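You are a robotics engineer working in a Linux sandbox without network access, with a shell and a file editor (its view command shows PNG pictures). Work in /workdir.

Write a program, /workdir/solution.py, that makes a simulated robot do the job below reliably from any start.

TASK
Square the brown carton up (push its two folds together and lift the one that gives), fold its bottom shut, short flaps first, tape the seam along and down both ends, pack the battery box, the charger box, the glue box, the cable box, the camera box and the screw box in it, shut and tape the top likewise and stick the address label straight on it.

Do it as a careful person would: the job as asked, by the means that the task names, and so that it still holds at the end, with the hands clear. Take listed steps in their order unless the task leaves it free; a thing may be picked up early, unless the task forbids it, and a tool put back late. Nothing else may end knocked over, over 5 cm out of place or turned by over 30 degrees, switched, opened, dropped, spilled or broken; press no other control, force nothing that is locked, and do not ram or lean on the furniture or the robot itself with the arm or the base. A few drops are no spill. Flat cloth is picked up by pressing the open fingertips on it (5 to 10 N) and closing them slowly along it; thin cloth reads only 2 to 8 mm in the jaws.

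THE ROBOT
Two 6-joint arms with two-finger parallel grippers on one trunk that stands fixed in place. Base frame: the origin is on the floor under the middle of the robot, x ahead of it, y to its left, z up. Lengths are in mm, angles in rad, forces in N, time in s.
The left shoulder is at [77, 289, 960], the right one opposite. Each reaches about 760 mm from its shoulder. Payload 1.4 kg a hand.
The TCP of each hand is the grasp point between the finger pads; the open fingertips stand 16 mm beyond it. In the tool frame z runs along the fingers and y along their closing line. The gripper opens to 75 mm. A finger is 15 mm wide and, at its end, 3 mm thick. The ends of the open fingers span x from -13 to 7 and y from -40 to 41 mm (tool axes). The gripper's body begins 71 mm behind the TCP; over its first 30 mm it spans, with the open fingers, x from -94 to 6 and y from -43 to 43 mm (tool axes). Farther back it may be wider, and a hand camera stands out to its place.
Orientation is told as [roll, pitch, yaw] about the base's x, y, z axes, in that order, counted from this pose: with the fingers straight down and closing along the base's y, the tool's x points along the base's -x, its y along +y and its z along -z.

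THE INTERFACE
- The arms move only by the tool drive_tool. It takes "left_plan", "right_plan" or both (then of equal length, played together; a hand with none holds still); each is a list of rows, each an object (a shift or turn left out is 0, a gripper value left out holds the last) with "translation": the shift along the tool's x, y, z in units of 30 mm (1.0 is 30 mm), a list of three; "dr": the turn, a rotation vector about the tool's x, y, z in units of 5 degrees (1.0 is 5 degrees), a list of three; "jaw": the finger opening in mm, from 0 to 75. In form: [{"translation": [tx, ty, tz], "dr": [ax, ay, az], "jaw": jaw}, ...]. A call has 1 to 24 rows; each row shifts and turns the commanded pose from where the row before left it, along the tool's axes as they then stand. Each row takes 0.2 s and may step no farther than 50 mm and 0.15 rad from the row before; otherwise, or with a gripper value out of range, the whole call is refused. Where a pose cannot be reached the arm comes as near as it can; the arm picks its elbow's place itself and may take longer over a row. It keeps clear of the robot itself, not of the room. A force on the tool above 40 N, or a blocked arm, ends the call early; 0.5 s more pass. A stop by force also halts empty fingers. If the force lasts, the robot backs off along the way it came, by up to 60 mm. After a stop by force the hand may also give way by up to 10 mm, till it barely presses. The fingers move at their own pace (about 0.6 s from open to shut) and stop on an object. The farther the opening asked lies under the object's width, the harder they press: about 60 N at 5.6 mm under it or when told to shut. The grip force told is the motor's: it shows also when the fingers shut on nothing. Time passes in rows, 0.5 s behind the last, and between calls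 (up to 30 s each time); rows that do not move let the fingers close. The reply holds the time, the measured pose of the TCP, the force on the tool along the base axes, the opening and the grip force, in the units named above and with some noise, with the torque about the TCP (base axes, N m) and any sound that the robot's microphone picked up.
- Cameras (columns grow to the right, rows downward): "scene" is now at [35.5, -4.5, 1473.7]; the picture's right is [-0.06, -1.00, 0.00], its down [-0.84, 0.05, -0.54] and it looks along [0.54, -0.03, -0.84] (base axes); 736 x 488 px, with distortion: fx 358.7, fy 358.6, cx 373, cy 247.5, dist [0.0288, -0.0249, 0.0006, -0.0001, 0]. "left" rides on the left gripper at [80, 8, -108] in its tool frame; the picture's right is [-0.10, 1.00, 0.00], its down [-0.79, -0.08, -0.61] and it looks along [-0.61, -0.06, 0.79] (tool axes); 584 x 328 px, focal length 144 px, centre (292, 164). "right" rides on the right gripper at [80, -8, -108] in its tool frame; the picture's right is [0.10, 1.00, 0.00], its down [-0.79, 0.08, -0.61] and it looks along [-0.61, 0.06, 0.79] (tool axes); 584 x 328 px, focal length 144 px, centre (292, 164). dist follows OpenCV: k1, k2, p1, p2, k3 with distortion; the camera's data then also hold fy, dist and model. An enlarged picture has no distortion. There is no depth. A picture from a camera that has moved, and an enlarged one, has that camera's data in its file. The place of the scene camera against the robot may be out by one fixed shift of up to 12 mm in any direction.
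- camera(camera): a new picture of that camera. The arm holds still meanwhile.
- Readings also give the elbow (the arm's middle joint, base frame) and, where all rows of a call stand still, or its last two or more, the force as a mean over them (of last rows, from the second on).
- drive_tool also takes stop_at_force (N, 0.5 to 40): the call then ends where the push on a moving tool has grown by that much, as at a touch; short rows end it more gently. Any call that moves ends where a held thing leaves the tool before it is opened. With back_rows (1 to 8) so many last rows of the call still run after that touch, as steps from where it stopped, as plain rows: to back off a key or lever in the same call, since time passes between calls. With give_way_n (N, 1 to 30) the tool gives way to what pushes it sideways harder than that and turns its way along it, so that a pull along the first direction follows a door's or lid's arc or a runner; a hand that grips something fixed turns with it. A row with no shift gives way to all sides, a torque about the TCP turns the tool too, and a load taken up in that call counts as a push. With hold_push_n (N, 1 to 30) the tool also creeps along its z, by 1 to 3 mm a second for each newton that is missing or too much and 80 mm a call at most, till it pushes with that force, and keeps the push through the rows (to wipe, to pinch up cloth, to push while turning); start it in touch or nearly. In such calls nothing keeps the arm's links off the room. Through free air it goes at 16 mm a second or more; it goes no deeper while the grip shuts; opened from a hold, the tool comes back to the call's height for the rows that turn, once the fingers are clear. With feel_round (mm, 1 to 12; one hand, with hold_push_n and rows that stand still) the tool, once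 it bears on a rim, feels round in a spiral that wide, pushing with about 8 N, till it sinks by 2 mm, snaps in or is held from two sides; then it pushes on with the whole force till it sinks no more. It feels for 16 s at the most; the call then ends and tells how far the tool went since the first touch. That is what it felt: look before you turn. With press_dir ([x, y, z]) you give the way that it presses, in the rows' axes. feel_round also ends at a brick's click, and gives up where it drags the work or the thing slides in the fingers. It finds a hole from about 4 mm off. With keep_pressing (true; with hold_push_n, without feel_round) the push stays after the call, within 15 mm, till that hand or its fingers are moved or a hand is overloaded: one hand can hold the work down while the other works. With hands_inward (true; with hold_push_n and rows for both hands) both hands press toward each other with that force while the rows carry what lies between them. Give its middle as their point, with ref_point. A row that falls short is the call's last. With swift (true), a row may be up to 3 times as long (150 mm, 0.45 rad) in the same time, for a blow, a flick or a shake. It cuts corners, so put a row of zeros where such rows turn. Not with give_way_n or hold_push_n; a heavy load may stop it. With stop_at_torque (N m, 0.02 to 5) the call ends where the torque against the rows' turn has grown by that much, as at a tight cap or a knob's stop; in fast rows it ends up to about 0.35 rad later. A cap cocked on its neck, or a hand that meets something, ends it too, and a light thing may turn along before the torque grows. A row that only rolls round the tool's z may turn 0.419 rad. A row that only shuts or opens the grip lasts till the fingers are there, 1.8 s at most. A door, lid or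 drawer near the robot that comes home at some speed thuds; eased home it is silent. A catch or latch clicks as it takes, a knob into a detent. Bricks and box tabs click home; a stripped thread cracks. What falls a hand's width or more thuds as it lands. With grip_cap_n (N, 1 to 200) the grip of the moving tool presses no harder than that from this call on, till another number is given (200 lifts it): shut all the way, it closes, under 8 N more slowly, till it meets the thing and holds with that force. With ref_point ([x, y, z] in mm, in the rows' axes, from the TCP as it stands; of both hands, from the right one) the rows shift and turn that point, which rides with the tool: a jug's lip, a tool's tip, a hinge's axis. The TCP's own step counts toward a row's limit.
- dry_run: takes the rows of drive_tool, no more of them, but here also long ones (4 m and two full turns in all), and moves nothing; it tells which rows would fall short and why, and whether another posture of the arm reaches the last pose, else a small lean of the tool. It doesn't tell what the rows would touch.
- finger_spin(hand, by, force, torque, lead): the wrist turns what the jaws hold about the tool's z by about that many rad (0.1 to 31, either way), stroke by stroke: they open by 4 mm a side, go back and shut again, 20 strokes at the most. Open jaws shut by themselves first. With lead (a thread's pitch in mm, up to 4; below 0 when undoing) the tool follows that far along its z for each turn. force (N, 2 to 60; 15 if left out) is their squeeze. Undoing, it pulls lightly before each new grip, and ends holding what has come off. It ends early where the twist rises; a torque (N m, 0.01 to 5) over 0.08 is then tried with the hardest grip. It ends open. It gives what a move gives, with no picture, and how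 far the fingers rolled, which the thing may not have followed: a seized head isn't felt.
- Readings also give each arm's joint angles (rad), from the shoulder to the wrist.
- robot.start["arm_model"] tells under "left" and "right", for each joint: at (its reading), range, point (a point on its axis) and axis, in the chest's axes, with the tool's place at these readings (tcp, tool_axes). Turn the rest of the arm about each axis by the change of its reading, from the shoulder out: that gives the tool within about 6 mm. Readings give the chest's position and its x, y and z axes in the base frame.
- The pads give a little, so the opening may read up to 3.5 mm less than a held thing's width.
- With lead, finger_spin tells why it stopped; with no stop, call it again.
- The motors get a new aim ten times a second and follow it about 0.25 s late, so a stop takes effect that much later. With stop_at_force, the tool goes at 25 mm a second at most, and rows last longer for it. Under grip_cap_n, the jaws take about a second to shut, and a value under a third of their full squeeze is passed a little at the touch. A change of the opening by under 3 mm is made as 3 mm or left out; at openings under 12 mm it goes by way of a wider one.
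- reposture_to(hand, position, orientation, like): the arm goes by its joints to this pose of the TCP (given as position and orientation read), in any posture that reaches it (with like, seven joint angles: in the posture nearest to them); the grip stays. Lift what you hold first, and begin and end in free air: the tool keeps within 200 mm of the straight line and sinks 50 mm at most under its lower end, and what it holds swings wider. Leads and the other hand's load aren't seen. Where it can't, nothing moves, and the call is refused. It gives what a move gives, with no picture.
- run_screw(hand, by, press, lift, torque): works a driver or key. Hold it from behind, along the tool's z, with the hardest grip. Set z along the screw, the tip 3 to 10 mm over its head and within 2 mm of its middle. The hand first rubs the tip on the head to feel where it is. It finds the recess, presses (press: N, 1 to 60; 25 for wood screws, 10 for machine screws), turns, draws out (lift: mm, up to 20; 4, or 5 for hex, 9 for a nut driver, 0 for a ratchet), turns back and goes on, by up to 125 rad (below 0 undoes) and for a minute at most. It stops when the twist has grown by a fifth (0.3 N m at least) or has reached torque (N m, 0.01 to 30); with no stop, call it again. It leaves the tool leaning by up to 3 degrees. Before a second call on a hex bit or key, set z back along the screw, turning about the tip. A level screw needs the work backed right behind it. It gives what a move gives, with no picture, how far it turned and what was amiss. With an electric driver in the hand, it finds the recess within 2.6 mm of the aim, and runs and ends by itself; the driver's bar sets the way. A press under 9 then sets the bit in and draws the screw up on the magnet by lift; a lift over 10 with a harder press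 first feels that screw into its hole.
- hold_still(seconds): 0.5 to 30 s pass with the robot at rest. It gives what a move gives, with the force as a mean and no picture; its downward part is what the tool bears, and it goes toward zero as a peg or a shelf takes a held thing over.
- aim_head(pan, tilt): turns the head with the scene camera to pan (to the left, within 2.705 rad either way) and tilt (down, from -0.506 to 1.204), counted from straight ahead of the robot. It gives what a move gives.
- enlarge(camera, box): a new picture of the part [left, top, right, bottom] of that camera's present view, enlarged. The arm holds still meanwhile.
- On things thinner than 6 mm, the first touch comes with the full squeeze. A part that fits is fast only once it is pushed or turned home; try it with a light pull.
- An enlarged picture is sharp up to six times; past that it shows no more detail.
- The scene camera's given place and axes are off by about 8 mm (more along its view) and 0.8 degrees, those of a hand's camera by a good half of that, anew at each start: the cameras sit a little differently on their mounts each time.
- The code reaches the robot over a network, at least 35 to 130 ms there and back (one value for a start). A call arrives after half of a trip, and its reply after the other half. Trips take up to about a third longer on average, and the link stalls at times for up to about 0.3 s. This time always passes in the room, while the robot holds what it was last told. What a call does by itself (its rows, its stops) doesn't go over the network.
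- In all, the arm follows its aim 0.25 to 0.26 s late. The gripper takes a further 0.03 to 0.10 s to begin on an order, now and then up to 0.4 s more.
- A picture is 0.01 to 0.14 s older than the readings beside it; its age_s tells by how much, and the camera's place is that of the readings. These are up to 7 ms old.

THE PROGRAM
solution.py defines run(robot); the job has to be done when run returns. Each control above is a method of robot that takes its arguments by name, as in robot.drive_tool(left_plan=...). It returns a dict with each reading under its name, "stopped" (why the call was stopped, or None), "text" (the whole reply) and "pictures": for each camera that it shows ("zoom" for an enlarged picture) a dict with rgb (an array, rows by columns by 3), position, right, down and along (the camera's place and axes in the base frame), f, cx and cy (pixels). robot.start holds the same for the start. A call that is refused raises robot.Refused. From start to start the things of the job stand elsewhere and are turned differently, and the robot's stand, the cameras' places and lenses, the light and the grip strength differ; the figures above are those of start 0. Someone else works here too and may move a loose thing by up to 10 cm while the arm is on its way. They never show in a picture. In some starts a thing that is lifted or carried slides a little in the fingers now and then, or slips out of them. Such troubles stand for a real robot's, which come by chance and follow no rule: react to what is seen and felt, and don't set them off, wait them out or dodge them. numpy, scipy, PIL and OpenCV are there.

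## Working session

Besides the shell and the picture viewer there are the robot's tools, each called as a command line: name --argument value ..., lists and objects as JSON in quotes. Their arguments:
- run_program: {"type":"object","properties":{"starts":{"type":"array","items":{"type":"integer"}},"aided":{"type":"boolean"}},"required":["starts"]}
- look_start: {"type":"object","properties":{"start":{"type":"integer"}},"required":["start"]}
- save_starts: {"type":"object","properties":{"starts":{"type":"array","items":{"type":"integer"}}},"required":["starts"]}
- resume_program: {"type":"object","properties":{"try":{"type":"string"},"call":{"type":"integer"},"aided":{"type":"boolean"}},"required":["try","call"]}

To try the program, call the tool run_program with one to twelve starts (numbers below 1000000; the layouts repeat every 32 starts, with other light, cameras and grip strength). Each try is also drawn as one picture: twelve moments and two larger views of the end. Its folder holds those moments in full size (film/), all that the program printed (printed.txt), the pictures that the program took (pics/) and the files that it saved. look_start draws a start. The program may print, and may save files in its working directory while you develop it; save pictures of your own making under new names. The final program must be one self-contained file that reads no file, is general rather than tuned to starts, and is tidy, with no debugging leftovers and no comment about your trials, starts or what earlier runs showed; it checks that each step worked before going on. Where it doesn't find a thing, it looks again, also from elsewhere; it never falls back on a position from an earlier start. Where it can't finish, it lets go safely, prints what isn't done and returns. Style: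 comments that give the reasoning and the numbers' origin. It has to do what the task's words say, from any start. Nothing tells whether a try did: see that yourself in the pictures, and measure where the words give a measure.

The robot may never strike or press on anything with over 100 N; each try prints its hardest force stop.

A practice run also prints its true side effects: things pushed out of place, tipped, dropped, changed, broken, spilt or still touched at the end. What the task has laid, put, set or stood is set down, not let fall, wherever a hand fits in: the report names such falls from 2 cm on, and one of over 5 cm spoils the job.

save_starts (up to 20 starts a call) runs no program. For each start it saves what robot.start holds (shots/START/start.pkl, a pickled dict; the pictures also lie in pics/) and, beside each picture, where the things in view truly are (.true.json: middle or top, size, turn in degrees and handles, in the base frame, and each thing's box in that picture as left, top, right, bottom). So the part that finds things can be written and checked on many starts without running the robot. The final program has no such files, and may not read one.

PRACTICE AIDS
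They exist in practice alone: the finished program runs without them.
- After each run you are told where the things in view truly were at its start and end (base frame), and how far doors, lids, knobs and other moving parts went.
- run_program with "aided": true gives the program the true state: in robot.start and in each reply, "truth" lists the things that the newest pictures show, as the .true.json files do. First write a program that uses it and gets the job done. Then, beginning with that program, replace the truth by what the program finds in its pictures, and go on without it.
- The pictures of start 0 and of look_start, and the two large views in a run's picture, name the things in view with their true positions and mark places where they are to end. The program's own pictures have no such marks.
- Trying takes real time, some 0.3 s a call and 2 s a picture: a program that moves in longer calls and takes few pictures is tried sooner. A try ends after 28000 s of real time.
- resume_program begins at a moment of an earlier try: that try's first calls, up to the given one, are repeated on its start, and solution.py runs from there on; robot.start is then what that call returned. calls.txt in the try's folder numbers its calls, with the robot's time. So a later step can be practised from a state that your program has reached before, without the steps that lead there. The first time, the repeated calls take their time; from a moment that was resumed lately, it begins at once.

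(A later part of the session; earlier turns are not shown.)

View /workdir/runs/068_start0/film.png

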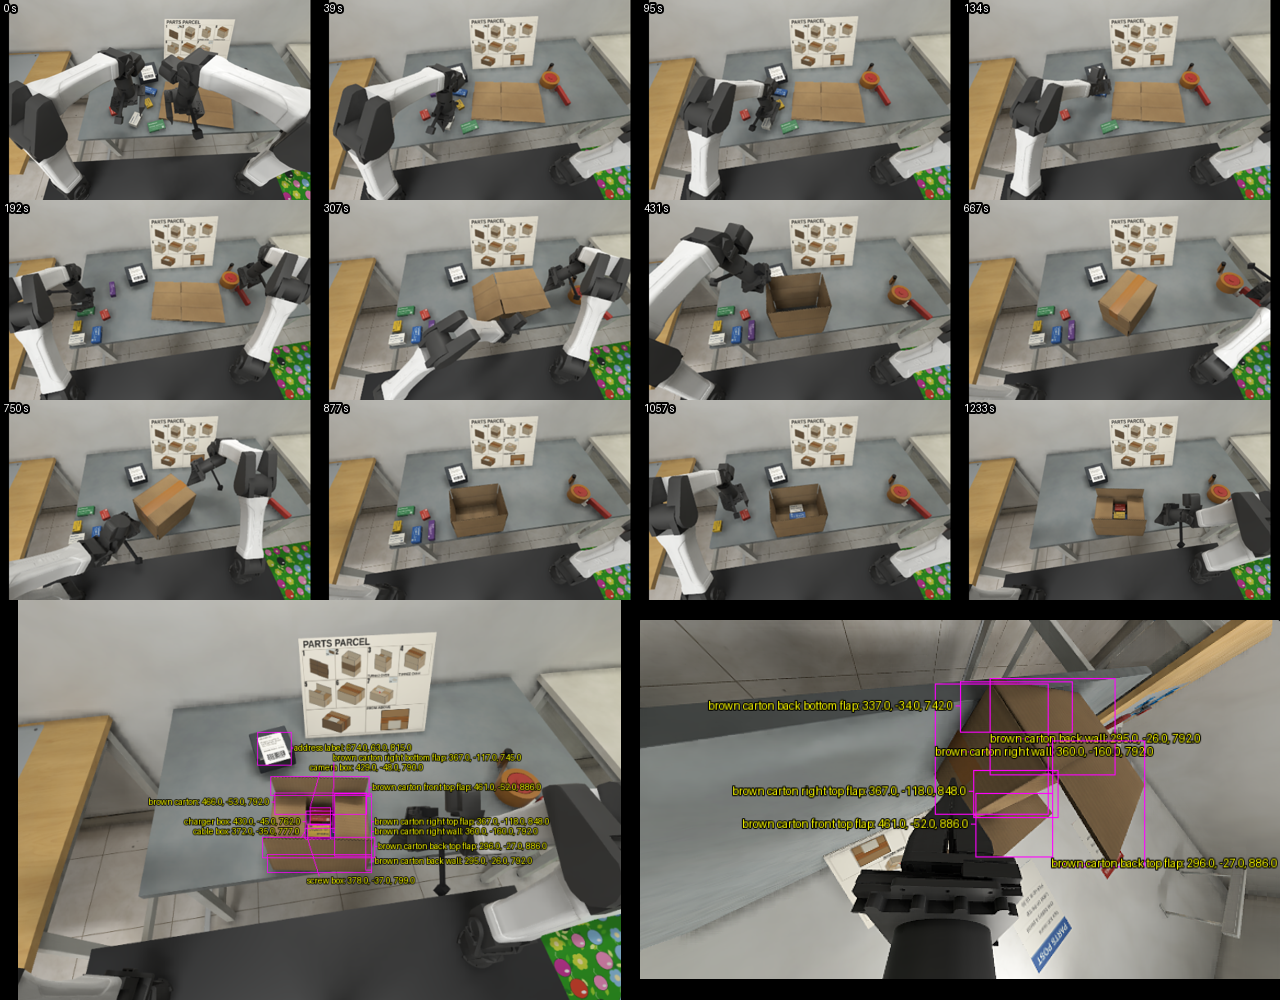

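```bash
cd /workdir; wc -l src/*.py; cat mk.sh rs.sh
```

```text
   209 src/bot.py
   154 src/core.py
    99 src/dbg.py
   119 src/dev.py
    83 src/find.py
   697 src/job.py
   199 src/plan.py
   161 src/poses.py
    84 src/room.py
   217 src/scene.py
   211 src/see.py
   101 src/things.py
  2334 total
#!/bin/bash
# mk.sh [extra files]: build solution.py from src (+ dev extras)
cd /workdir; ./build.sh src/core.py src/bot.py src/things.py src/see.py src/find.py src/room.py src/poses.py src/scene.py src/plan.py src/job.py "$@"
#!/bin/bash
# rs.sh RUN "step name" [files]: build for resume_program at the start of that step of that run (prints the call number)
cd /workdir; t=$1; s=$2; shift; shift
python3 - "$t" "$s" <<'P'
import pickle,base64,sys,glob
d=glob.glob(f'/workdir/runs/{sys.argv[1]}*')[0]
n,name,st=[x for x in pickle.load(open(d+'/rec.pkl','rb'))['states'] if x[1]==sys.argv[2]][0]
open('/workdir/tmp/old.py','w').write(f'OLD={(n,name,base64.b64encode(st))!r}\n');print(d,'call',n)
P
./mk.sh src/dbg.py tmp/old.py "$@"
```

```bash
cd /workdir; cat src/core.py src/bot.py
```

```text
import functools
import itertools
import math
import re

import cv2
import numpy as np
from scipy.linalg import block_diag
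from scipy.spatial.transform import Rotation

TABLE = 740.0
X, Y, Z = np.eye(3)
DOWN = np.diag([-1.0, 1.0, -1.0])
LEVEL = np.column_stack([-Z, Y, X])
HANDS = ("left", "right")
SIDE = {"left": 1.0, "right": -1.0}


def vec(*a):
    return np.array(a, float)


def both(of_hand):
    return {hand: of_hand(hand) for hand in HANDS}


def unit(v):
    return np.asarray(v, float) / np.linalg.norm(v)


def sin(degrees):
    return math.sin(math.radians(degrees))


def cos(degrees):
    return math.cos(math.radians(degrees))


def heading(v):
    return math.degrees(math.atan2(v[1], v[0]))


def turn(axis, degrees):
    return from_rotvec(axis * math.radians(degrees))


def rotvec(R):
    return Rotation.from_matrix(R).as_rotvec()


def from_rotvec(v):
    return cv2.Rodrigues(np.asarray(v, float))[0]


def leaning(yaw, forward, leftward, roll=0.0):
    """Fingers down, then leant forward and to the left of the heading yaw, then rolled about themselves."""
    return turn(Z, yaw) @ turn(Y, -forward) @ turn(X, leftward) @ DOWN @ turn(Z, roll)


def compose(pose, inner):
    """A pose given in the frame of another."""
    return pose[0] + pose[1] @ inner[0], pose[1] @ inner[1]


def inverse(pose):
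    return -pose[1].T @ pose[0], pose[1].T


def shifted(pose, by):
    return pose[0] + by, pose[1]


def wrap(degrees, period=360.0):
    return (degrees + period / 2) % period - period / 2


# The middle of the fingertips' ends, and their corner on the camera's side, in the tool frame.
TIP, TIP_CORNER = vec(-3, 0, 16), vec(7, 0, 16)
# Link lengths and joint ranges as robot.start["arm_model"] gives them.
UPPER, FORE, FORE_BEND = 264.0, math.hypot(245, 60), math.atan2(60, 245)
WRIST_LINK, TCP_FROM_WRIST = 74.0, vec(44.0, 0.0, 166.3)
LOW = np.array([-2.583, -1.536, 0.035, -1.536, 0.035, -2.059])
HIGH = np.array([3.019, 2.059, 3.054, 1.536, 3.107, 2.059])


def joints_for(hand, p, R):
    """The six joint angles that put the TCP at this pose, elbow up; None beyond the arm's length."""
    s = -SIDE[hand]
    w = p - R @ TCP_FROM_WRIST - vec(60, 300 * SIDE[hand], 960)
    yaw = math.atan2(w[1], w[0])
    M = from_rotvec(-yaw * Z) @ R
    z = M[:, 2]
    swing = math.asin(np.clip(z[1], -1, 1))
    best = None
    for flip in (0, 1):
        pitch = math.atan2(-z[2], z[0]) + flip * math.pi
        sw = swing if not flip else wrap(math.pi - swing, 2 * math.pi)
        rest = (from_rotvec(pitch * Y) @ from_rotvec(sw * Z)).T @ M
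        roll = math.atan2(rest[2, 1], rest[1, 1])
        r = math.hypot(w[0], w[1]) - 20 - WRIST_LINK * math.cos(pitch)
        h = w[2] + WRIST_LINK * math.sin(pitch)
        d = math.hypot(r, h)
        c = (d * d - UPPER ** 2 - FORE ** 2) / (2 * UPPER * FORE)
        if abs(c) > 1:
            continue
        bend = math.acos(c)
        shoulder = math.atan2(r, h) - math.atan2(FORE * math.sin(bend), UPPER + FORE * math.cos(bend))
        elbow = bend + FORE_BEND
        wrist = wrap(pitch - shoulder - elbow + math.pi / 2, 2 * math.pi)
        q = np.array([s * yaw, shoulder, elbow, wrist, math.pi / 2 - s * sw, s * roll])
        if best is None or slack(q) > slack(best):
            best = q
    return best


def slack(q):
    """Distance (rad) of the tightest joint from its end. An elbow within 0.4 rad of straight counts as at its end:
    there the readings no longer tell where the hand is."""
    if q is None:
        return -1.0
    return float(min((q - LOW).min(), (HIGH - q).min(), q[2] - FORE_BEND - 0.4))


def reach(hand, p, R):
    return slack(joints_for(hand, p, R))


def pose_for(hand, q):
    s = -SIDE[hand]
    A = from_rotvec(s * q[0] * Z)
    pitch = q[1] + q[2] - math.pi / 2 + q[3]
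    fore = q[1] + q[2] - FORE_BEND
    w = vec(20 + UPPER * math.sin(q[1]) + FORE * math.sin(fore) + WRIST_LINK * math.cos(pitch), 0,
            UPPER * math.cos(q[1]) + FORE * math.cos(fore) - WRIST_LINK * math.sin(pitch))
    R = A @ from_rotvec(pitch * Y) @ from_rotvec(s * (math.pi / 2 - q[4]) * Z) @ from_rotvec(s * q[5] * X) @ LEVEL
    return vec(60, 300 * SIDE[hand], 960) + A @ w + R @ TCP_FROM_WRIST, R


def read_pose(reply, hand):
    return np.array(reply[hand + "_position"], float), Rotation.from_euler("xyz", reply[hand + "_orientation"]).as_matrix() @ DOWN


def read_joints(reply, hand):
    return np.delete(np.array(reply[hand + "_joint angles"], float), 2)


def jacobian(hand, q):
    """Rows: TCP shift (m) and turn (rad) per rad of each joint."""
    p, R = pose_for(hand, q)
    cols = []
    for dq in np.eye(6) * 1e-5:
        p1, R1 = pose_for(hand, q + dq)
        cols.append(np.r_[(p1 - p) / 1000, rotvec(R1 @ R.T)] / 1e-5)
    return np.array(cols).T


class Failed(Exception):
    """A step could not be done; the text says which."""


def blend(a, b, t):
    return a[0] + (b[0] - a[0]) * t, a[1] @ from_rotvec(rotvec(a[1].T @ b[1]) * t)


def apart(a, b):
    """Distance (mm) and angle (degrees) between two poses."""
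    return float(np.linalg.norm(a[0] - b[0])), math.degrees(np.linalg.norm(rotvec(a[1].T @ b[1])))


# Each joint is a spring (N m per rad) with dry friction (the lag in rad at which it starts to move).
STIFFNESS = vec(80, 80, 80, 10, 10, 10)
EMPTY = np.zeros((0, 4))
TRIM_LIMIT = vec(20, 30, 30, 60, 60, 60) / 1000


def stiction(q):
    """The shoulder's friction grows with the load, that is with how far out the wrist is."""
    out = UPPER * math.sin(q[1]) + FORE * math.sin(q[1] + q[2] - FORE_BEND)
    return vec(4.5, 3.5 + 0.029 * abs(out), 9, 10, 9, 8) / 1000


class Arm:
    """One arm's wanted pose, and the command that makes the soft joints arrive there."""

    def __init__(self, hand, reply):
        self.hand = hand
        self.push = np.zeros(3)
        self.load = (0.0, np.zeros(3))
        self.point, self.carried = TIP, EMPTY
        self.zero, self.base = np.zeros(6), np.zeros(3)
        self.restart(reply)

    def place(self, q):
        """Where the tool truly is at these joint readings."""
        p, R = pose_for(self.hand, q + self.zero)
        return p + self.base, R

    def joints(self, p, R):
        """The joint readings at which the tool truly has this pose."""
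        q = joints_for(self.hand, p - self.base, R)
        return None if q is None else q - self.zero

    def calibrate(self, error):
        self.zero, self.base = np.radians(error[:6]), error[6:].copy()
        self.goal = self.place(self.q)

    def restart(self, reply):
        self.sent = read_pose(reply, self.hand)
        self.q = read_joints(reply, self.hand)
        self.goal = self.place(self.q)
        self.drag, self.trim, self.push = np.zeros(6), np.zeros((2, 6)), np.zeros(3)

    def lever(self, q, point):
        """Joint torques per newton along x, y and z at this point of the tool frame."""
        J = jacobian(self.hand, q)
        return J[:3].T + np.cross(J[3:].T, pose_for(self.hand, q)[1] @ point / 1000)

    def bend(self, q, push):
        """How far each joint's spring is wound up by the load and by a push at the working point."""
        if not self.load[0] and not np.any(push):
            return np.zeros(6)
        return (self.lever(q, self.point) @ push + self.lever(q, self.load[1])[:, 2] * self.load[0]) / STIFFNESS

    def lead(self):
        """How far each joint's command runs ahead for friction; trim corrects it for either way."""
        return self.drag * stiction(self.q) + (self.trim[0] * (1 - self.drag) + self.trim[1] * (1 + self.drag)) / 2

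    def command(self, pose, push):
        q = self.joints(*pose)
        if q is None:
            raise Failed(f"the {self.hand} hand cannot reach {np.round(pose[0])}")
        self.drag = np.clip(self.drag + (q - self.q) / 0.003, -1, 1)
        self.goal, self.q, self.push = pose, q, push
        return pose_for(self.hand, np.clip(q + self.lead() + self.bend(q, push), LOW + 0.004, HIGH - 0.004))


class Arms:
    """Both arms, driven through absolute poses (position, orientation matrix) in the base frame."""

    def __init__(self, robot):
        self.robot = robot
        self.reply, self.heard = robot.start, ""
        self.arm = {h: Arm(h, robot.start) for h in HANDS}

    def pose(self, hand):
        return self.arm[hand].place(read_joints(self.reply, hand))

    def reach(self, hand, pose):
        return slack(self.arm[hand].joints(*pose))

    def goal(self, hand):
        return self.arm[hand].goal

    def width(self, hand):
        return float(self.reply[hand + "_width"])

    def lag(self, hand):
        """How far the working point is short of its goal."""
        return self.spot(hand, self.goal(hand)) - self.spot(hand)

    def play(self, paths, jaw=None, push=None, **options):
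        """One pose a row for each hand, while the push (N) ramps to the given one."""
        count = len(next(iter(paths.values())))
        ramps = {h: (self.arm[h].push, np.array((push or {}).get(h, self.arm[h].push), float)) for h in paths}
        commands = [{h: self.arm[h].sent for h in paths}]
        for i in range(count):
            a = commands[-1]
            b = {h: self.arm[h].command(paths[h][i], f0 + (f1 - f0) * (i + 1) / count) for h, (f0, f1) in ramps.items()}
            # A row may be 50 mm and 8.6 degrees at most.
            n = max(1, *(math.ceil(max(d / 48, t / 8.4)) for d, t in (apart(a[h], b[h]) for h in paths)))
            commands += [{h: blend(a[h], b[h], (k + 1) / n) for h in paths} for k in range(n)]
        for first in range(0, len(commands) - 1, 24):
            self.send(commands[first:first + 25], jaw or {}, options)

    def send(self, commands, jaw, options):
        """One call, from the first of these commands through the others."""
        plans = {}
        for hand in commands[0]:
            steps = [compose(inverse(a[hand]), b[hand]) for a, b in zip(commands, commands[1:])]
            plans[hand + "_plan"] = [{"translation": (p / 30).tolist(), "dr": (np.degrees(rotvec(R)) / 5).tolist()} for p, R in steps]
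            if hand in jaw:
                plans[hand + "_plan"][0]["jaw"] = float(jaw[hand])
            self.arm[hand].sent = commands[-1][hand]
        self.reply = self.robot.drive_tool(**plans, **options)
        self.heard += " ".join(str(value) for key, value in self.reply.items() if "sound" in key or "heard" in key)
        short = {h: str(v) for h in commands[0] for k, v in self.reply.items() if k.startswith(h) and "out of reach" in k}
        if not short and not self.reply["stopped"]:
            return
        # After a stop the robot commands the pose it has come to; after a row that fell short, as much of that row as it could.
        for hand in commands[0]:
            self.arm[hand].restart(self.reply)
            if not self.reply["stopped"]:
                row = min(int(re.search(r"row (\d+)", text)[1]) for text in short.values())
                missed = re.search(r"short by ([\d.]+) mm", short.get(hand, ""))
                last, earlier = commands[row][hand], commands[row - 1][hand]
                self.arm[hand].sent = blend(last, earlier, min(1, float(missed[1]) / max(apart(earlier, last)[0], 1e-3)) if missed else 0)
        raise Failed(f"a move was cut short ({self.reply['stopped'] or short})")

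    def follow(self, ways, step=30.0, swing=7.0, rows=1, **options):
        """Go straight from pose to pose, at most step mm and swing degrees a row; hands keep in step."""
        paths = {h: [] for h in ways}
        last = {h: self.goal(h) for h in ways}
        for i in range(len(next(iter(ways.values())))):
            n = max(rows, *(math.ceil(max(d / step, t / swing) - 1e-6) for d, t in (apart(last[h], w[i]) for h, w in ways.items())))
            for h, w in ways.items():
                paths[h] += [blend(last[h], w[i], (k + 1) / n) for k in range(n)]
                last[h] = w[i]
        self.play(paths, **options)

    def line(self, hand, pose, jaw=None, push=None, **options):
        self.follow({hand: [pose]}, jaw=None if jaw is None else {hand: jaw},
                    push=None if push is None else {hand: push}, **options)

    def together(self, pose_of, push_of=None, **options):
        """Both hands go straight to their poses; pose and push are functions of the hand."""
        self.follow(both(lambda hand: [pose_of(hand)]), push=push_of and both(push_of), **options)

    def shift(self, hand, by, **options):
        self.line(hand, shifted(self.goal(hand), by), **options)

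    def arc(self, hand, stops, pace=1.0):
        """The poses, a row apart, as the joints turn evenly from one of these joint readings to the next."""
        path = []
        for a, b in zip(stops, stops[1:]):
            for n in itertools.count(max(1, int(np.abs(b - a).max() / 0.15))):
                leg = [self.arm[hand].place(a + (b - a) * k / n) for k in range(n + 1)]
                if all(d < 38 * pace and t < 7.2 * pace for d, t in map(apart, leg, leg[1:])):
                    break
            path += leg[1:]
        return path

    def settle(self, *hands, within=1.5, tries=4):
        """In free air: lead each joint on by what it still lacks."""
        for _ in range(tries):
            off = [h for h in hands if np.any(np.array(apart(self.pose(h), self.goal(h))) > (within, max(0.6, within / 2)))]
            if not off:
                return
            for hand in off:
                arm = self.arm[hand]
                lack = arm.q - read_joints(self.reply, hand)
                lack[np.abs(lack) < (0.0015, 0.0015, 0.0015, 0.003, 0.003, 0.005)] = 0
                arm.trim = np.clip(arm.trim + lack * np.array([arm.drag < -0.9, arm.drag > 0.9]), -TRIM_LIMIT, TRIM_LIMIT)
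                arm.drag = np.where(lack != 0, np.sign(lack), arm.drag)
            self.play({h: [self.goal(h)] for h in off})

    def spot(self, hand, pose=None):
        """Where the working point (fingertip, roller) is, now or at the given pose."""
        p, R = pose or self.pose(hand)
        return p + R @ self.arm[hand].point

    def bear(self, hand, pose, push, **options):
        """Press down on something. The goal then goes to the height at which the hand has come to rest, so that it
        presses with just that push."""
        self.line(hand, pose, push=push, **options)
        for _ in range(2):
            self.shift(hand, -np.clip(self.lag(hand)[2], -8, 8) * Z, rows=2)

    def hold(self, seconds):
        self.reply = self.robot.hold_still(seconds=seconds)

    def grip(self, hand, jaw, **options):
        self.play({hand: [self.goal(hand)]}, jaw={hand: jaw}, **options)
        return self.width(hand)
```

```bash
cd /workdir; sed -n 1,360p src/job.py
```

```text
# ---------------------------------------------------------------- the job

class Job:
    def __init__(self, robot):
        self.robot, self.arms = robot, Arms(robot)
        self.scene = Scene(robot, self.arms)
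        self.world, self.plan = self.scene.world, None
        self.held, self.packed, self.gun_home = {}, set(), None

    @property
    def carton(self):
        return self.world["carton"]

    @property
    def tipped(self):
        return round(self.carton[TIPPED])

    def expect(self, entries, values):
        """Note what a move should have done to the carton, so that the next look seeks it there."""
        state = self.carton.copy()
        state[entries] = values
        self.world["carton"] = state

    def flaps(self, short):
        """The entries of the state for the short or the long flaps that are uppermost."""
        return np.array([0, 2]) + (4 if self.tipped == 1 else 8) + (0 if short else 1)

    def check_carton(self, *others):
        """Look at the carton with the arms out of the way; one that holds the gun is aside already."""
        self.scene.rest(*(hand for hand in HANDS if hand == "left" or hand not in self.held))
        self.scene.see_carton(*others)

    def confirm_carton(self):
        """Someone may have moved it while the hands were on their way."""
        before = self.carton
        if not self.scene.locate("carton", [self.scene.look_closer("carton")], (8, 8, 3), play=15) or distance(before, self.carton) > 12:
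            raise Failed("the carton is not where it was")
        self.world["carton"] = before

    # ---- taking and putting

    def holds(self, hand):
        """Whether the hand still has its load; a lost one is forgotten."""
        if hand in self.held and self.held[hand][0] != "label" and self.arms.width(hand) < 10:
            print(f"the {self.held[hand][0]} has slipped out")
            self.forget(hand)
        return hand in self.held

    def forget(self, hand):
        arm = self.arms.arm[hand]
        arm.load, arm.point, arm.carried = (0.0, np.zeros(3)), TIP, EMPTY
        self.held.pop(hand, None)

    def note_grip(self, hand, name, grasp):
        arm, held = self.arms.arm[hand], inverse(grasp)
        self.held[hand] = name, grasp
        self.scene.on_table.discard(name)
        if name == "gun":
            arm.load, arm.carried = (GUN_WEIGHT, held[0] + held[1] @ GUN_BALANCE), gun_balls(held)
        else:
            arm.carried = box_balls(name, held)

    def best_grasp(self, name, grasps):
        blocks = self.scene.blocks(name)
        return best_of(grasps, lambda grasp: self.plan.grasp_room(name, self.world[name], grasp, blocks))

    def take(self, name, grasp):
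        """Pick a thing up. False if it has been moved, so that the grasp must be chosen anew."""
        arms, scene, hand = self.arms, self.scene, hand_for(name)
        planned, width = compose(frame_of(name, self.world[name]), grasp), width_in(name, grasp)
        jaw = best_of((width + 24, width + 14), lambda jaw: 2 * scene.room(hand, planned, scene.blocks(name), jaw=jaw))[0]
        scene.go(hand, shifted(planned, 55 * Z), jaw=min(jaw, 75))
        if not scene.locate(name, [scene.look(hand)], play=15):
            scene.rest(hand)
            scene.find(name)
            return False
        pose = compose(frame_of(name, self.world[name]), grasp)
        if np.any(np.array(apart(pose, planned)) > (12, 8)):
            return False
        arms.line(hand, shifted(pose, 28 * Z), step=15)
        arms.settle(hand, tries=3)
        arms.line(hand, pose, step=8)
        arms.settle(hand, within=3, tries=1)
        # The fingers centre the thing between them; any other miss stays in the grasp.
        miss = pose[1].T @ (arms.pose(hand)[0] - pose[0]) * (1, 0, 1)
        arms.grip(hand, 0, grip_cap_n=200 if name == "gun" else 40)
        if not 10 < arms.grip(hand, 0) < width + 8:
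            arms.grip(hand, min(jaw, 75))
            arms.shift(hand, 55 * Z, step=15)
            raise Failed(f"the fingers did not close on the {name}")
        self.note_grip(hand, name, shifted(grasp, grasp[1] @ miss))
        arms.shift(hand, 55 * Z, step=12)
        return self.holds(hand)

    def set_down(self, hand, pose, opening):
        """From just above to 2 mm lower than the pose, so that the load stands before the fingers open."""
        self.arms.line(hand, shifted(pose, -2 * Z), step=4)
        if not self.holds(hand):
            raise Failed("the load was lost on the way")
        self.forget(hand)
        self.arms.grip(hand, min(self.arms.width(hand) + opening, 75), grip_cap_n=200)

    def put(self, hand, place):
        name, grasp = self.held[hand]
        pose = compose(frame_of(name, place), grasp)
        self.scene.go(hand, shifted(pose, 55 * Z))
        self.arms.line(hand, shifted(pose, 14 * Z), step=12)
        self.arms.settle(hand, within=2.5, tries=2)
        self.set_down(hand, pose, 16)
        self.world[name] = np.array(place[:3])
        self.scene.on_table.add(name)
        self.arms.shift(hand, 55 * Z, step=15)
        self.scene.locate(name, [self.scene.look(hand)], play=15)

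    def draw_in(self, name):
        """A box that is too far off to grasp is drawn toward the shoulder by a fingertip that presses on it."""
        arms, scene, blocks = self.arms, self.scene, self.scene.blocks(name)
        (start, K), up = frame_of(name, self.world[name]), BOXES[name][2] * Z
        facing = heading(start - vec(60, 300, 0))

        def stops(length, aside, lean, roll):
            way = [start - t * length * turn(Z, facing + aside) @ X for t in (0, 0.33, 0.67, 1)]
            return way, [tip_at(point + up, leaning(facing, lean, 0, roll)) for point in way]

        def rating(option):
            way, poses = stops(*option)
            return min(*(gap(box_balls(name, (point, K)), blocks) / 8 for point in way[1:]), *(scene.room("left", pose, blocks) for pose in poses))

        option, mark = best_of(itertools.product((100, 70, 45), (0, 25, -25, 50, -50), (40, 50, 58), (70, -70)), rating)
        if mark < -0.3:
            raise Failed(f"the {name} lies out of reach")
        poses = stops(*option)[1]
        scene.go("left", shifted(poses[0], 40 * Z), jaw=0)
        arms.line("left", shifted(poses[0], 12 * Z), step=12)
        arms.settle("left", within=2.5, tries=2)
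        arms.bear("left", poses[0], -3 * Z, step=4)
        arms.shift("left", poses[-1][0] - poses[0][0], step=8)
        arms.shift("left", 35 * Z, push=0 * Z, step=9)
        self.world[name] = np.r_[stops(*option)[0][-1][:2], self.world[name][2]]
        if not scene.locate(name, [scene.look("left")], (15, 15, 15)):
            scene.on_table.discard(name)

    def refind(self, name):
        """Seek a thing that is neither in a hand nor known to be on the table."""
        if name not in self.scene.on_table and not self.holds(hand_for(name)):
            self.scene.rest()
            self.scene.find(name)

    def park(self, name):
        """Move a box or the gun out of the way of the work, if possible to where it can be taken upright."""
        hand = hand_for(name)
        for _ in range(6):
            self.refind(name)
            if self.holds(hand):
                return self.put(hand, self.plan.parking(*self.held[hand])[0])
            grasps, blocks = grasps_for(name), self.scene.blocks(name)
            marks = [min(self.plan.grasp_room(name, self.world[name], grasp, blocks), 0.6) for grasp in grasps]
            likely = [grasps[k] for k in np.argsort(np.negative(marks), kind="stable")[:4] if marks[k] > 0]
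            if likely:
                self.take(name, best_of(likely, lambda grasp: 0.4 + self.plan.parking(name, grasp)[1])[0])
            elif name in BOXES:
                self.draw_in(name)
        raise Failed(f"the {name} could not be picked up")

    def fetch(self, name):
        """Take a box or the gun with the upright grasp that its use needs."""
        for _ in range(5):
            self.refind(name)
            if self.holds(hand_for(name)):
                return
            grasp, mark = self.best_grasp(name, grasps_for(name, upright=True))
            if mark < 0.1:
                self.park(name)
            else:
                self.take(name, grasp)
        raise Failed(f"the {name} could not be picked up")

    # ---- getting ready

    def look_round(self):
        self.scene.survey()
        self.plan, self.gun_home = Plan(self.scene), self.world["gun"].copy()

    def make_room(self):
        """Things in the way go first, the leftmost before the others; then the boxes that cannot be taken upright."""
        for name, _ in list(self.held.values()):
            self.park(name)
        for limit, names in ((0, ("gun", *BOXES)), (0.6, BOXES)):
            for name in sorted(names, key=lambda name: -self.world[name][1]):
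                self.refind(name)
                if self.plan.out_of_the_way(name, self.world[name]) < limit:
                    self.park(name)

    def see_flat(self):
        self.scene.rest()
        if not self.scene.locate("carton", [self.scene.look_closer("carton")], play=40):
            self.scene.find("carton")
            self.scene.turn_right_way_round(self.scene.look_closer("carton"))

    def slide_flat(self, end):
        """Two fingertips press on the flat carton, 4 N each, and take it along."""
        arms, start = self.arms, self.carton[:3]
        across, blocks = turn(Z, -(start[2] + wrap(end[2] - start[2]) / 2)) @ Y, self.scene.blocks("carton")

        def poses(hand, option):
            spot = vec(0, -HALF_WIDE, TABLE + 2 * CARD) + SIDE[hand] * option[0] * across
            way = [local(flat_between(start, end, t), *spot) for t in np.linspace(0, 1, 5)]
            facing = heading(way[2] - vec(60, 300 * SIDE[hand], 0))
            return [tip_at(point, leaning(facing, option[1], 0, 60 * SIDE[hand])) for point in way]

        def rating(hand, option):
            return min(self.scene.room(hand, pose, blocks, (0, 0, -4)) for pose in poses(hand, option)[::2])

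        spreads = (150, 110) if abs(across[1]) > 0.8 else (110,)
        ways = both(lambda hand: poses(hand, best_of(itertools.product(spreads, (15, 30, 45, 0, 55)), functools.partial(rating, hand))[0]))
        for hand in HANDS:
            self.scene.go(hand, shifted(ways[hand][0], 35 * Z), jaw=0)
        arms.together(lambda hand: shifted(ways[hand][0], 12 * Z), step=12)
        arms.together(lambda hand: ways[hand][0], lambda hand: -4 * Z, step=4)
        slip = both(lambda hand: (arms.spot(hand) - arms.spot(hand, ways[hand][0])) * (1, 1, 0))
        arms.follow(both(lambda hand: [shifted(pose, slip[hand]) for pose in ways[hand][1:]]), step=8)
        for _ in range(2):
            # Friction holds the soft arms back: they go on by what they lack.
            lack = both(lambda hand: (arms.spot(hand, ways[hand][-1]) + slip[hand] - arms.spot(hand)) * (1, 1, 0))
            arms.together(lambda hand: shifted(arms.goal(hand), 0.8 * lack[hand]), step=6)
        arms.together(lambda hand: shifted(arms.goal(hand), -arms.lag(hand) * (1, 1, 0)))
        arms.together(lambda hand: shifted(arms.goal(hand), 35 * Z), lambda hand: 0 * Z, step=9)
        self.expect(slice(3), end)

    def lay_ready(self):
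        """Drag the flat carton to the squaring place, 30 degrees at most at a time."""
        self.see_flat()
        stops = self.plan.drag_route(self.carton[:3]) if distance(self.carton, self.plan.squaring) > 12 else []
        for stop in stops:
            for _ in range(8):
                if distance(self.carton, stop) < (12 if stop is stops[-1] else 25):
                    break
                self.slide_flat(flat_between(self.carton, stop, 30 / max(30, abs(wrap(stop[2] - self.carton[2])))))
                self.see_flat()
            else:
                raise Failed("the flat carton does not follow the fingers")

    # ---- squaring up

    def hold_ledge(self):
        """The lower layer's flap juts 4 mm beyond the upper one's, with a gap between them: the left fingertip feels
        for the table, goes into that gap and holds the lower layer down."""
        arms, scene = self.arms, self.scene
        arms.arm["left"].point = TIP_CORNER
        scene.go("left", ledge_pose(self.carton, -150, TABLE + 30), jaw=0, but=["carton"] if self.carton[WALLS] < 10 else ())
        if not scene.locate("carton", [scene.look("left")], (4, 4, 1), play=10):
            raise Failed("the carton is not where it was")
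        place = self.carton[:3]
        arms.line("left", ledge_pose(place, -150, TABLE + 10), step=10)
        arms.settle("left")
        arms.line("left", ledge_pose(place, -150, TABLE - 5), step=4)
        table = arms.spot("left")[2]
        for ahead in (-146, -129):
            arms.line("left", ledge_pose(place, ahead, table + 6), step=4)
            arms.settle("left", within=1, tries=3)
        arms.line("left", ledge_pose(place, -129, table + 3), push=turn(Z, place[2]) @ LEDGE_PUSH, rows=5)

    def raise_wall(self, place, angles, table, force=1.5):
        push = turn(Z, place[2]) @ vec(0, sin(angles[-1] + 30), cos(angles[-1])) * force
        self.arms.follow({"right": [lifting_pose(place, angle, table) for angle in angles]}, push={"right": push}, step=6)

    def square_once(self):
        arms, scene, table = self.arms, self.scene, TABLE + 2.5
        self.hold_ledge()
        place, walls, K = self.carton[:3], self.carton[WALLS], turn(Z, self.carton[2])
        if walls < 25:
            beside = shifted(lifting_pose(place, 0), -K @ Y * 17)
            scene.go("right", shifted(beside, 30 * Z), jaw=0, but=["carton"])
            arms.line("right", shifted(beside, 10 * Z), step=10)
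            arms.settle("right", within=2, tries=2)
            arms.line("right", shifted(beside, -3 * Z), push=-4 * Z, step=4)
            table = arms.spot("right")[2]
            arms.line("right", tip_at(local(place, -35, -286, table), beside[1]), push=K @ vec(0, 5, -4), step=3)
            self.raise_wall(place, (3, 6, 10), table, 3)
            self.raise_wall(place, (15, 20, 30, 40), table)
            self.expect(WALLS, 38)
            if not scene.locate("carton", [scene.look_closer("carton")], (8, 8, 3, 10)) or self.carton[WALLS] < 20:
                self.raise_wall(place, (30, 20, 10, 3), table, 0)
                self.expect(WALLS, 2)
                raise Failed("the right fold did not give")
            walls = 40
        else:
            walls = max(walls - 25, 20)
            scene.go("right", shifted(lifting_pose(place, walls), -K @ Y * 40), jaw=0, but=["carton"])
        # The creases spring back by a third, and less the longer they are held: so the walls go as far as they can.
        self.raise_wall(place, np.linspace(walls, 90, 6), table)
        self.raise_wall(place, (105, 120, 135, 148), table)
        arms.hold(8)
        self.raise_wall(place, (135, 120, 105, 90, 75, 60), table, 0)
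        arms.shift("right", K @ vec(0, -50, 20))
        arms.line("left", arms.goal("left"), push=0 * Z, rows=3)
        arms.shift("left", K @ vec(-20, 0, 35), step=10)
        self.expect(WALLS, 88)

    def square_up(self):
        for _ in range(4):
            if self.carton[WALLS] < 25:
                self.expect(WALLS, 2)
                self.lay_ready()
            self.square_once()
            self.arms.arm["left"].point = TIP
            self.check_carton(*(np.r_[self.carton[:3], walls, self.carton[4:]] for walls in (55, 5)))
            if self.carton[WALLS] > 85:
                self.plan.keep_out = self.plan.keep_out_when_square
                return
        raise Failed("the walls spring back")

    # ---- moving the carton

    def carry(self, way_from):
        """Both fingertips squeeze the end walls with 10 N and take the carton through the stops that way_from gives."""
        arms, way = self.arms, way_from(self.carton)
        leans, mark = self.plan.pokes(way, self.scene.blocks("carton"))
        if mark < -0.6:
            raise Failed("the hands cannot get at the carton's ends")

        def go(stop, off=0.0, squeeze=0.0, lift=0.0, **options):
            arms.together(lambda hand: poke_pose(hand, stop, leans[hand], off),
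                          lambda hand: turn(Z, stop[1]) @ Y * -SIDE[hand] * squeeze + lift * Z, **options)

        for hand in HANDS:
            self.scene.go(hand, poke_pose(hand, way[0], leans[hand], 40), jaw=0)
        if not self.scene.locate("carton", [self.scene.look(hand) for hand in HANDS], (8, 8, 3, 3), play=15):
            raise Failed("the carton is not where it was")
        way = way_from(self.carton)
        go(way[0], 17)
        arms.settle(*HANDS, within=2, tries=2)
        go(way[0], 2, step=5)
        go(way[0], squeeze=10, rows=4)
        if abs(np.linalg.norm(arms.spot("left") - arms.spot("right")) - 2 * (HALF_LONG + CARD)) > 15:
            raise Failed("the fingertips are not on the end walls")
        lift = (1.5 + 0.8 * len(self.packed)) / 2
        for stop in way[1:]:
            go(stop, squeeze=10, lift=0 if stop is way[-1] else lift, step=10, swing=3)
        go(way[-1], rows=4)
        go(way[-1], 40, step=8)

    def move_to(self, place):
        for _ in range(3):
            if distance(self.carton, place) < 14:
                return
            self.carry(lambda start: moving_way(start, place, self.tipped))
            self.expect(slice(3), place)
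            self.check_carton()
        raise Failed("the carton does not go where it should")

    def tip_till(self, tipped):
        self.check_carton()
        for _ in range(5):
            if self.tipped == tipped:
                return
            self.move_to(self.plan.tipping)
            before = self.carton
```

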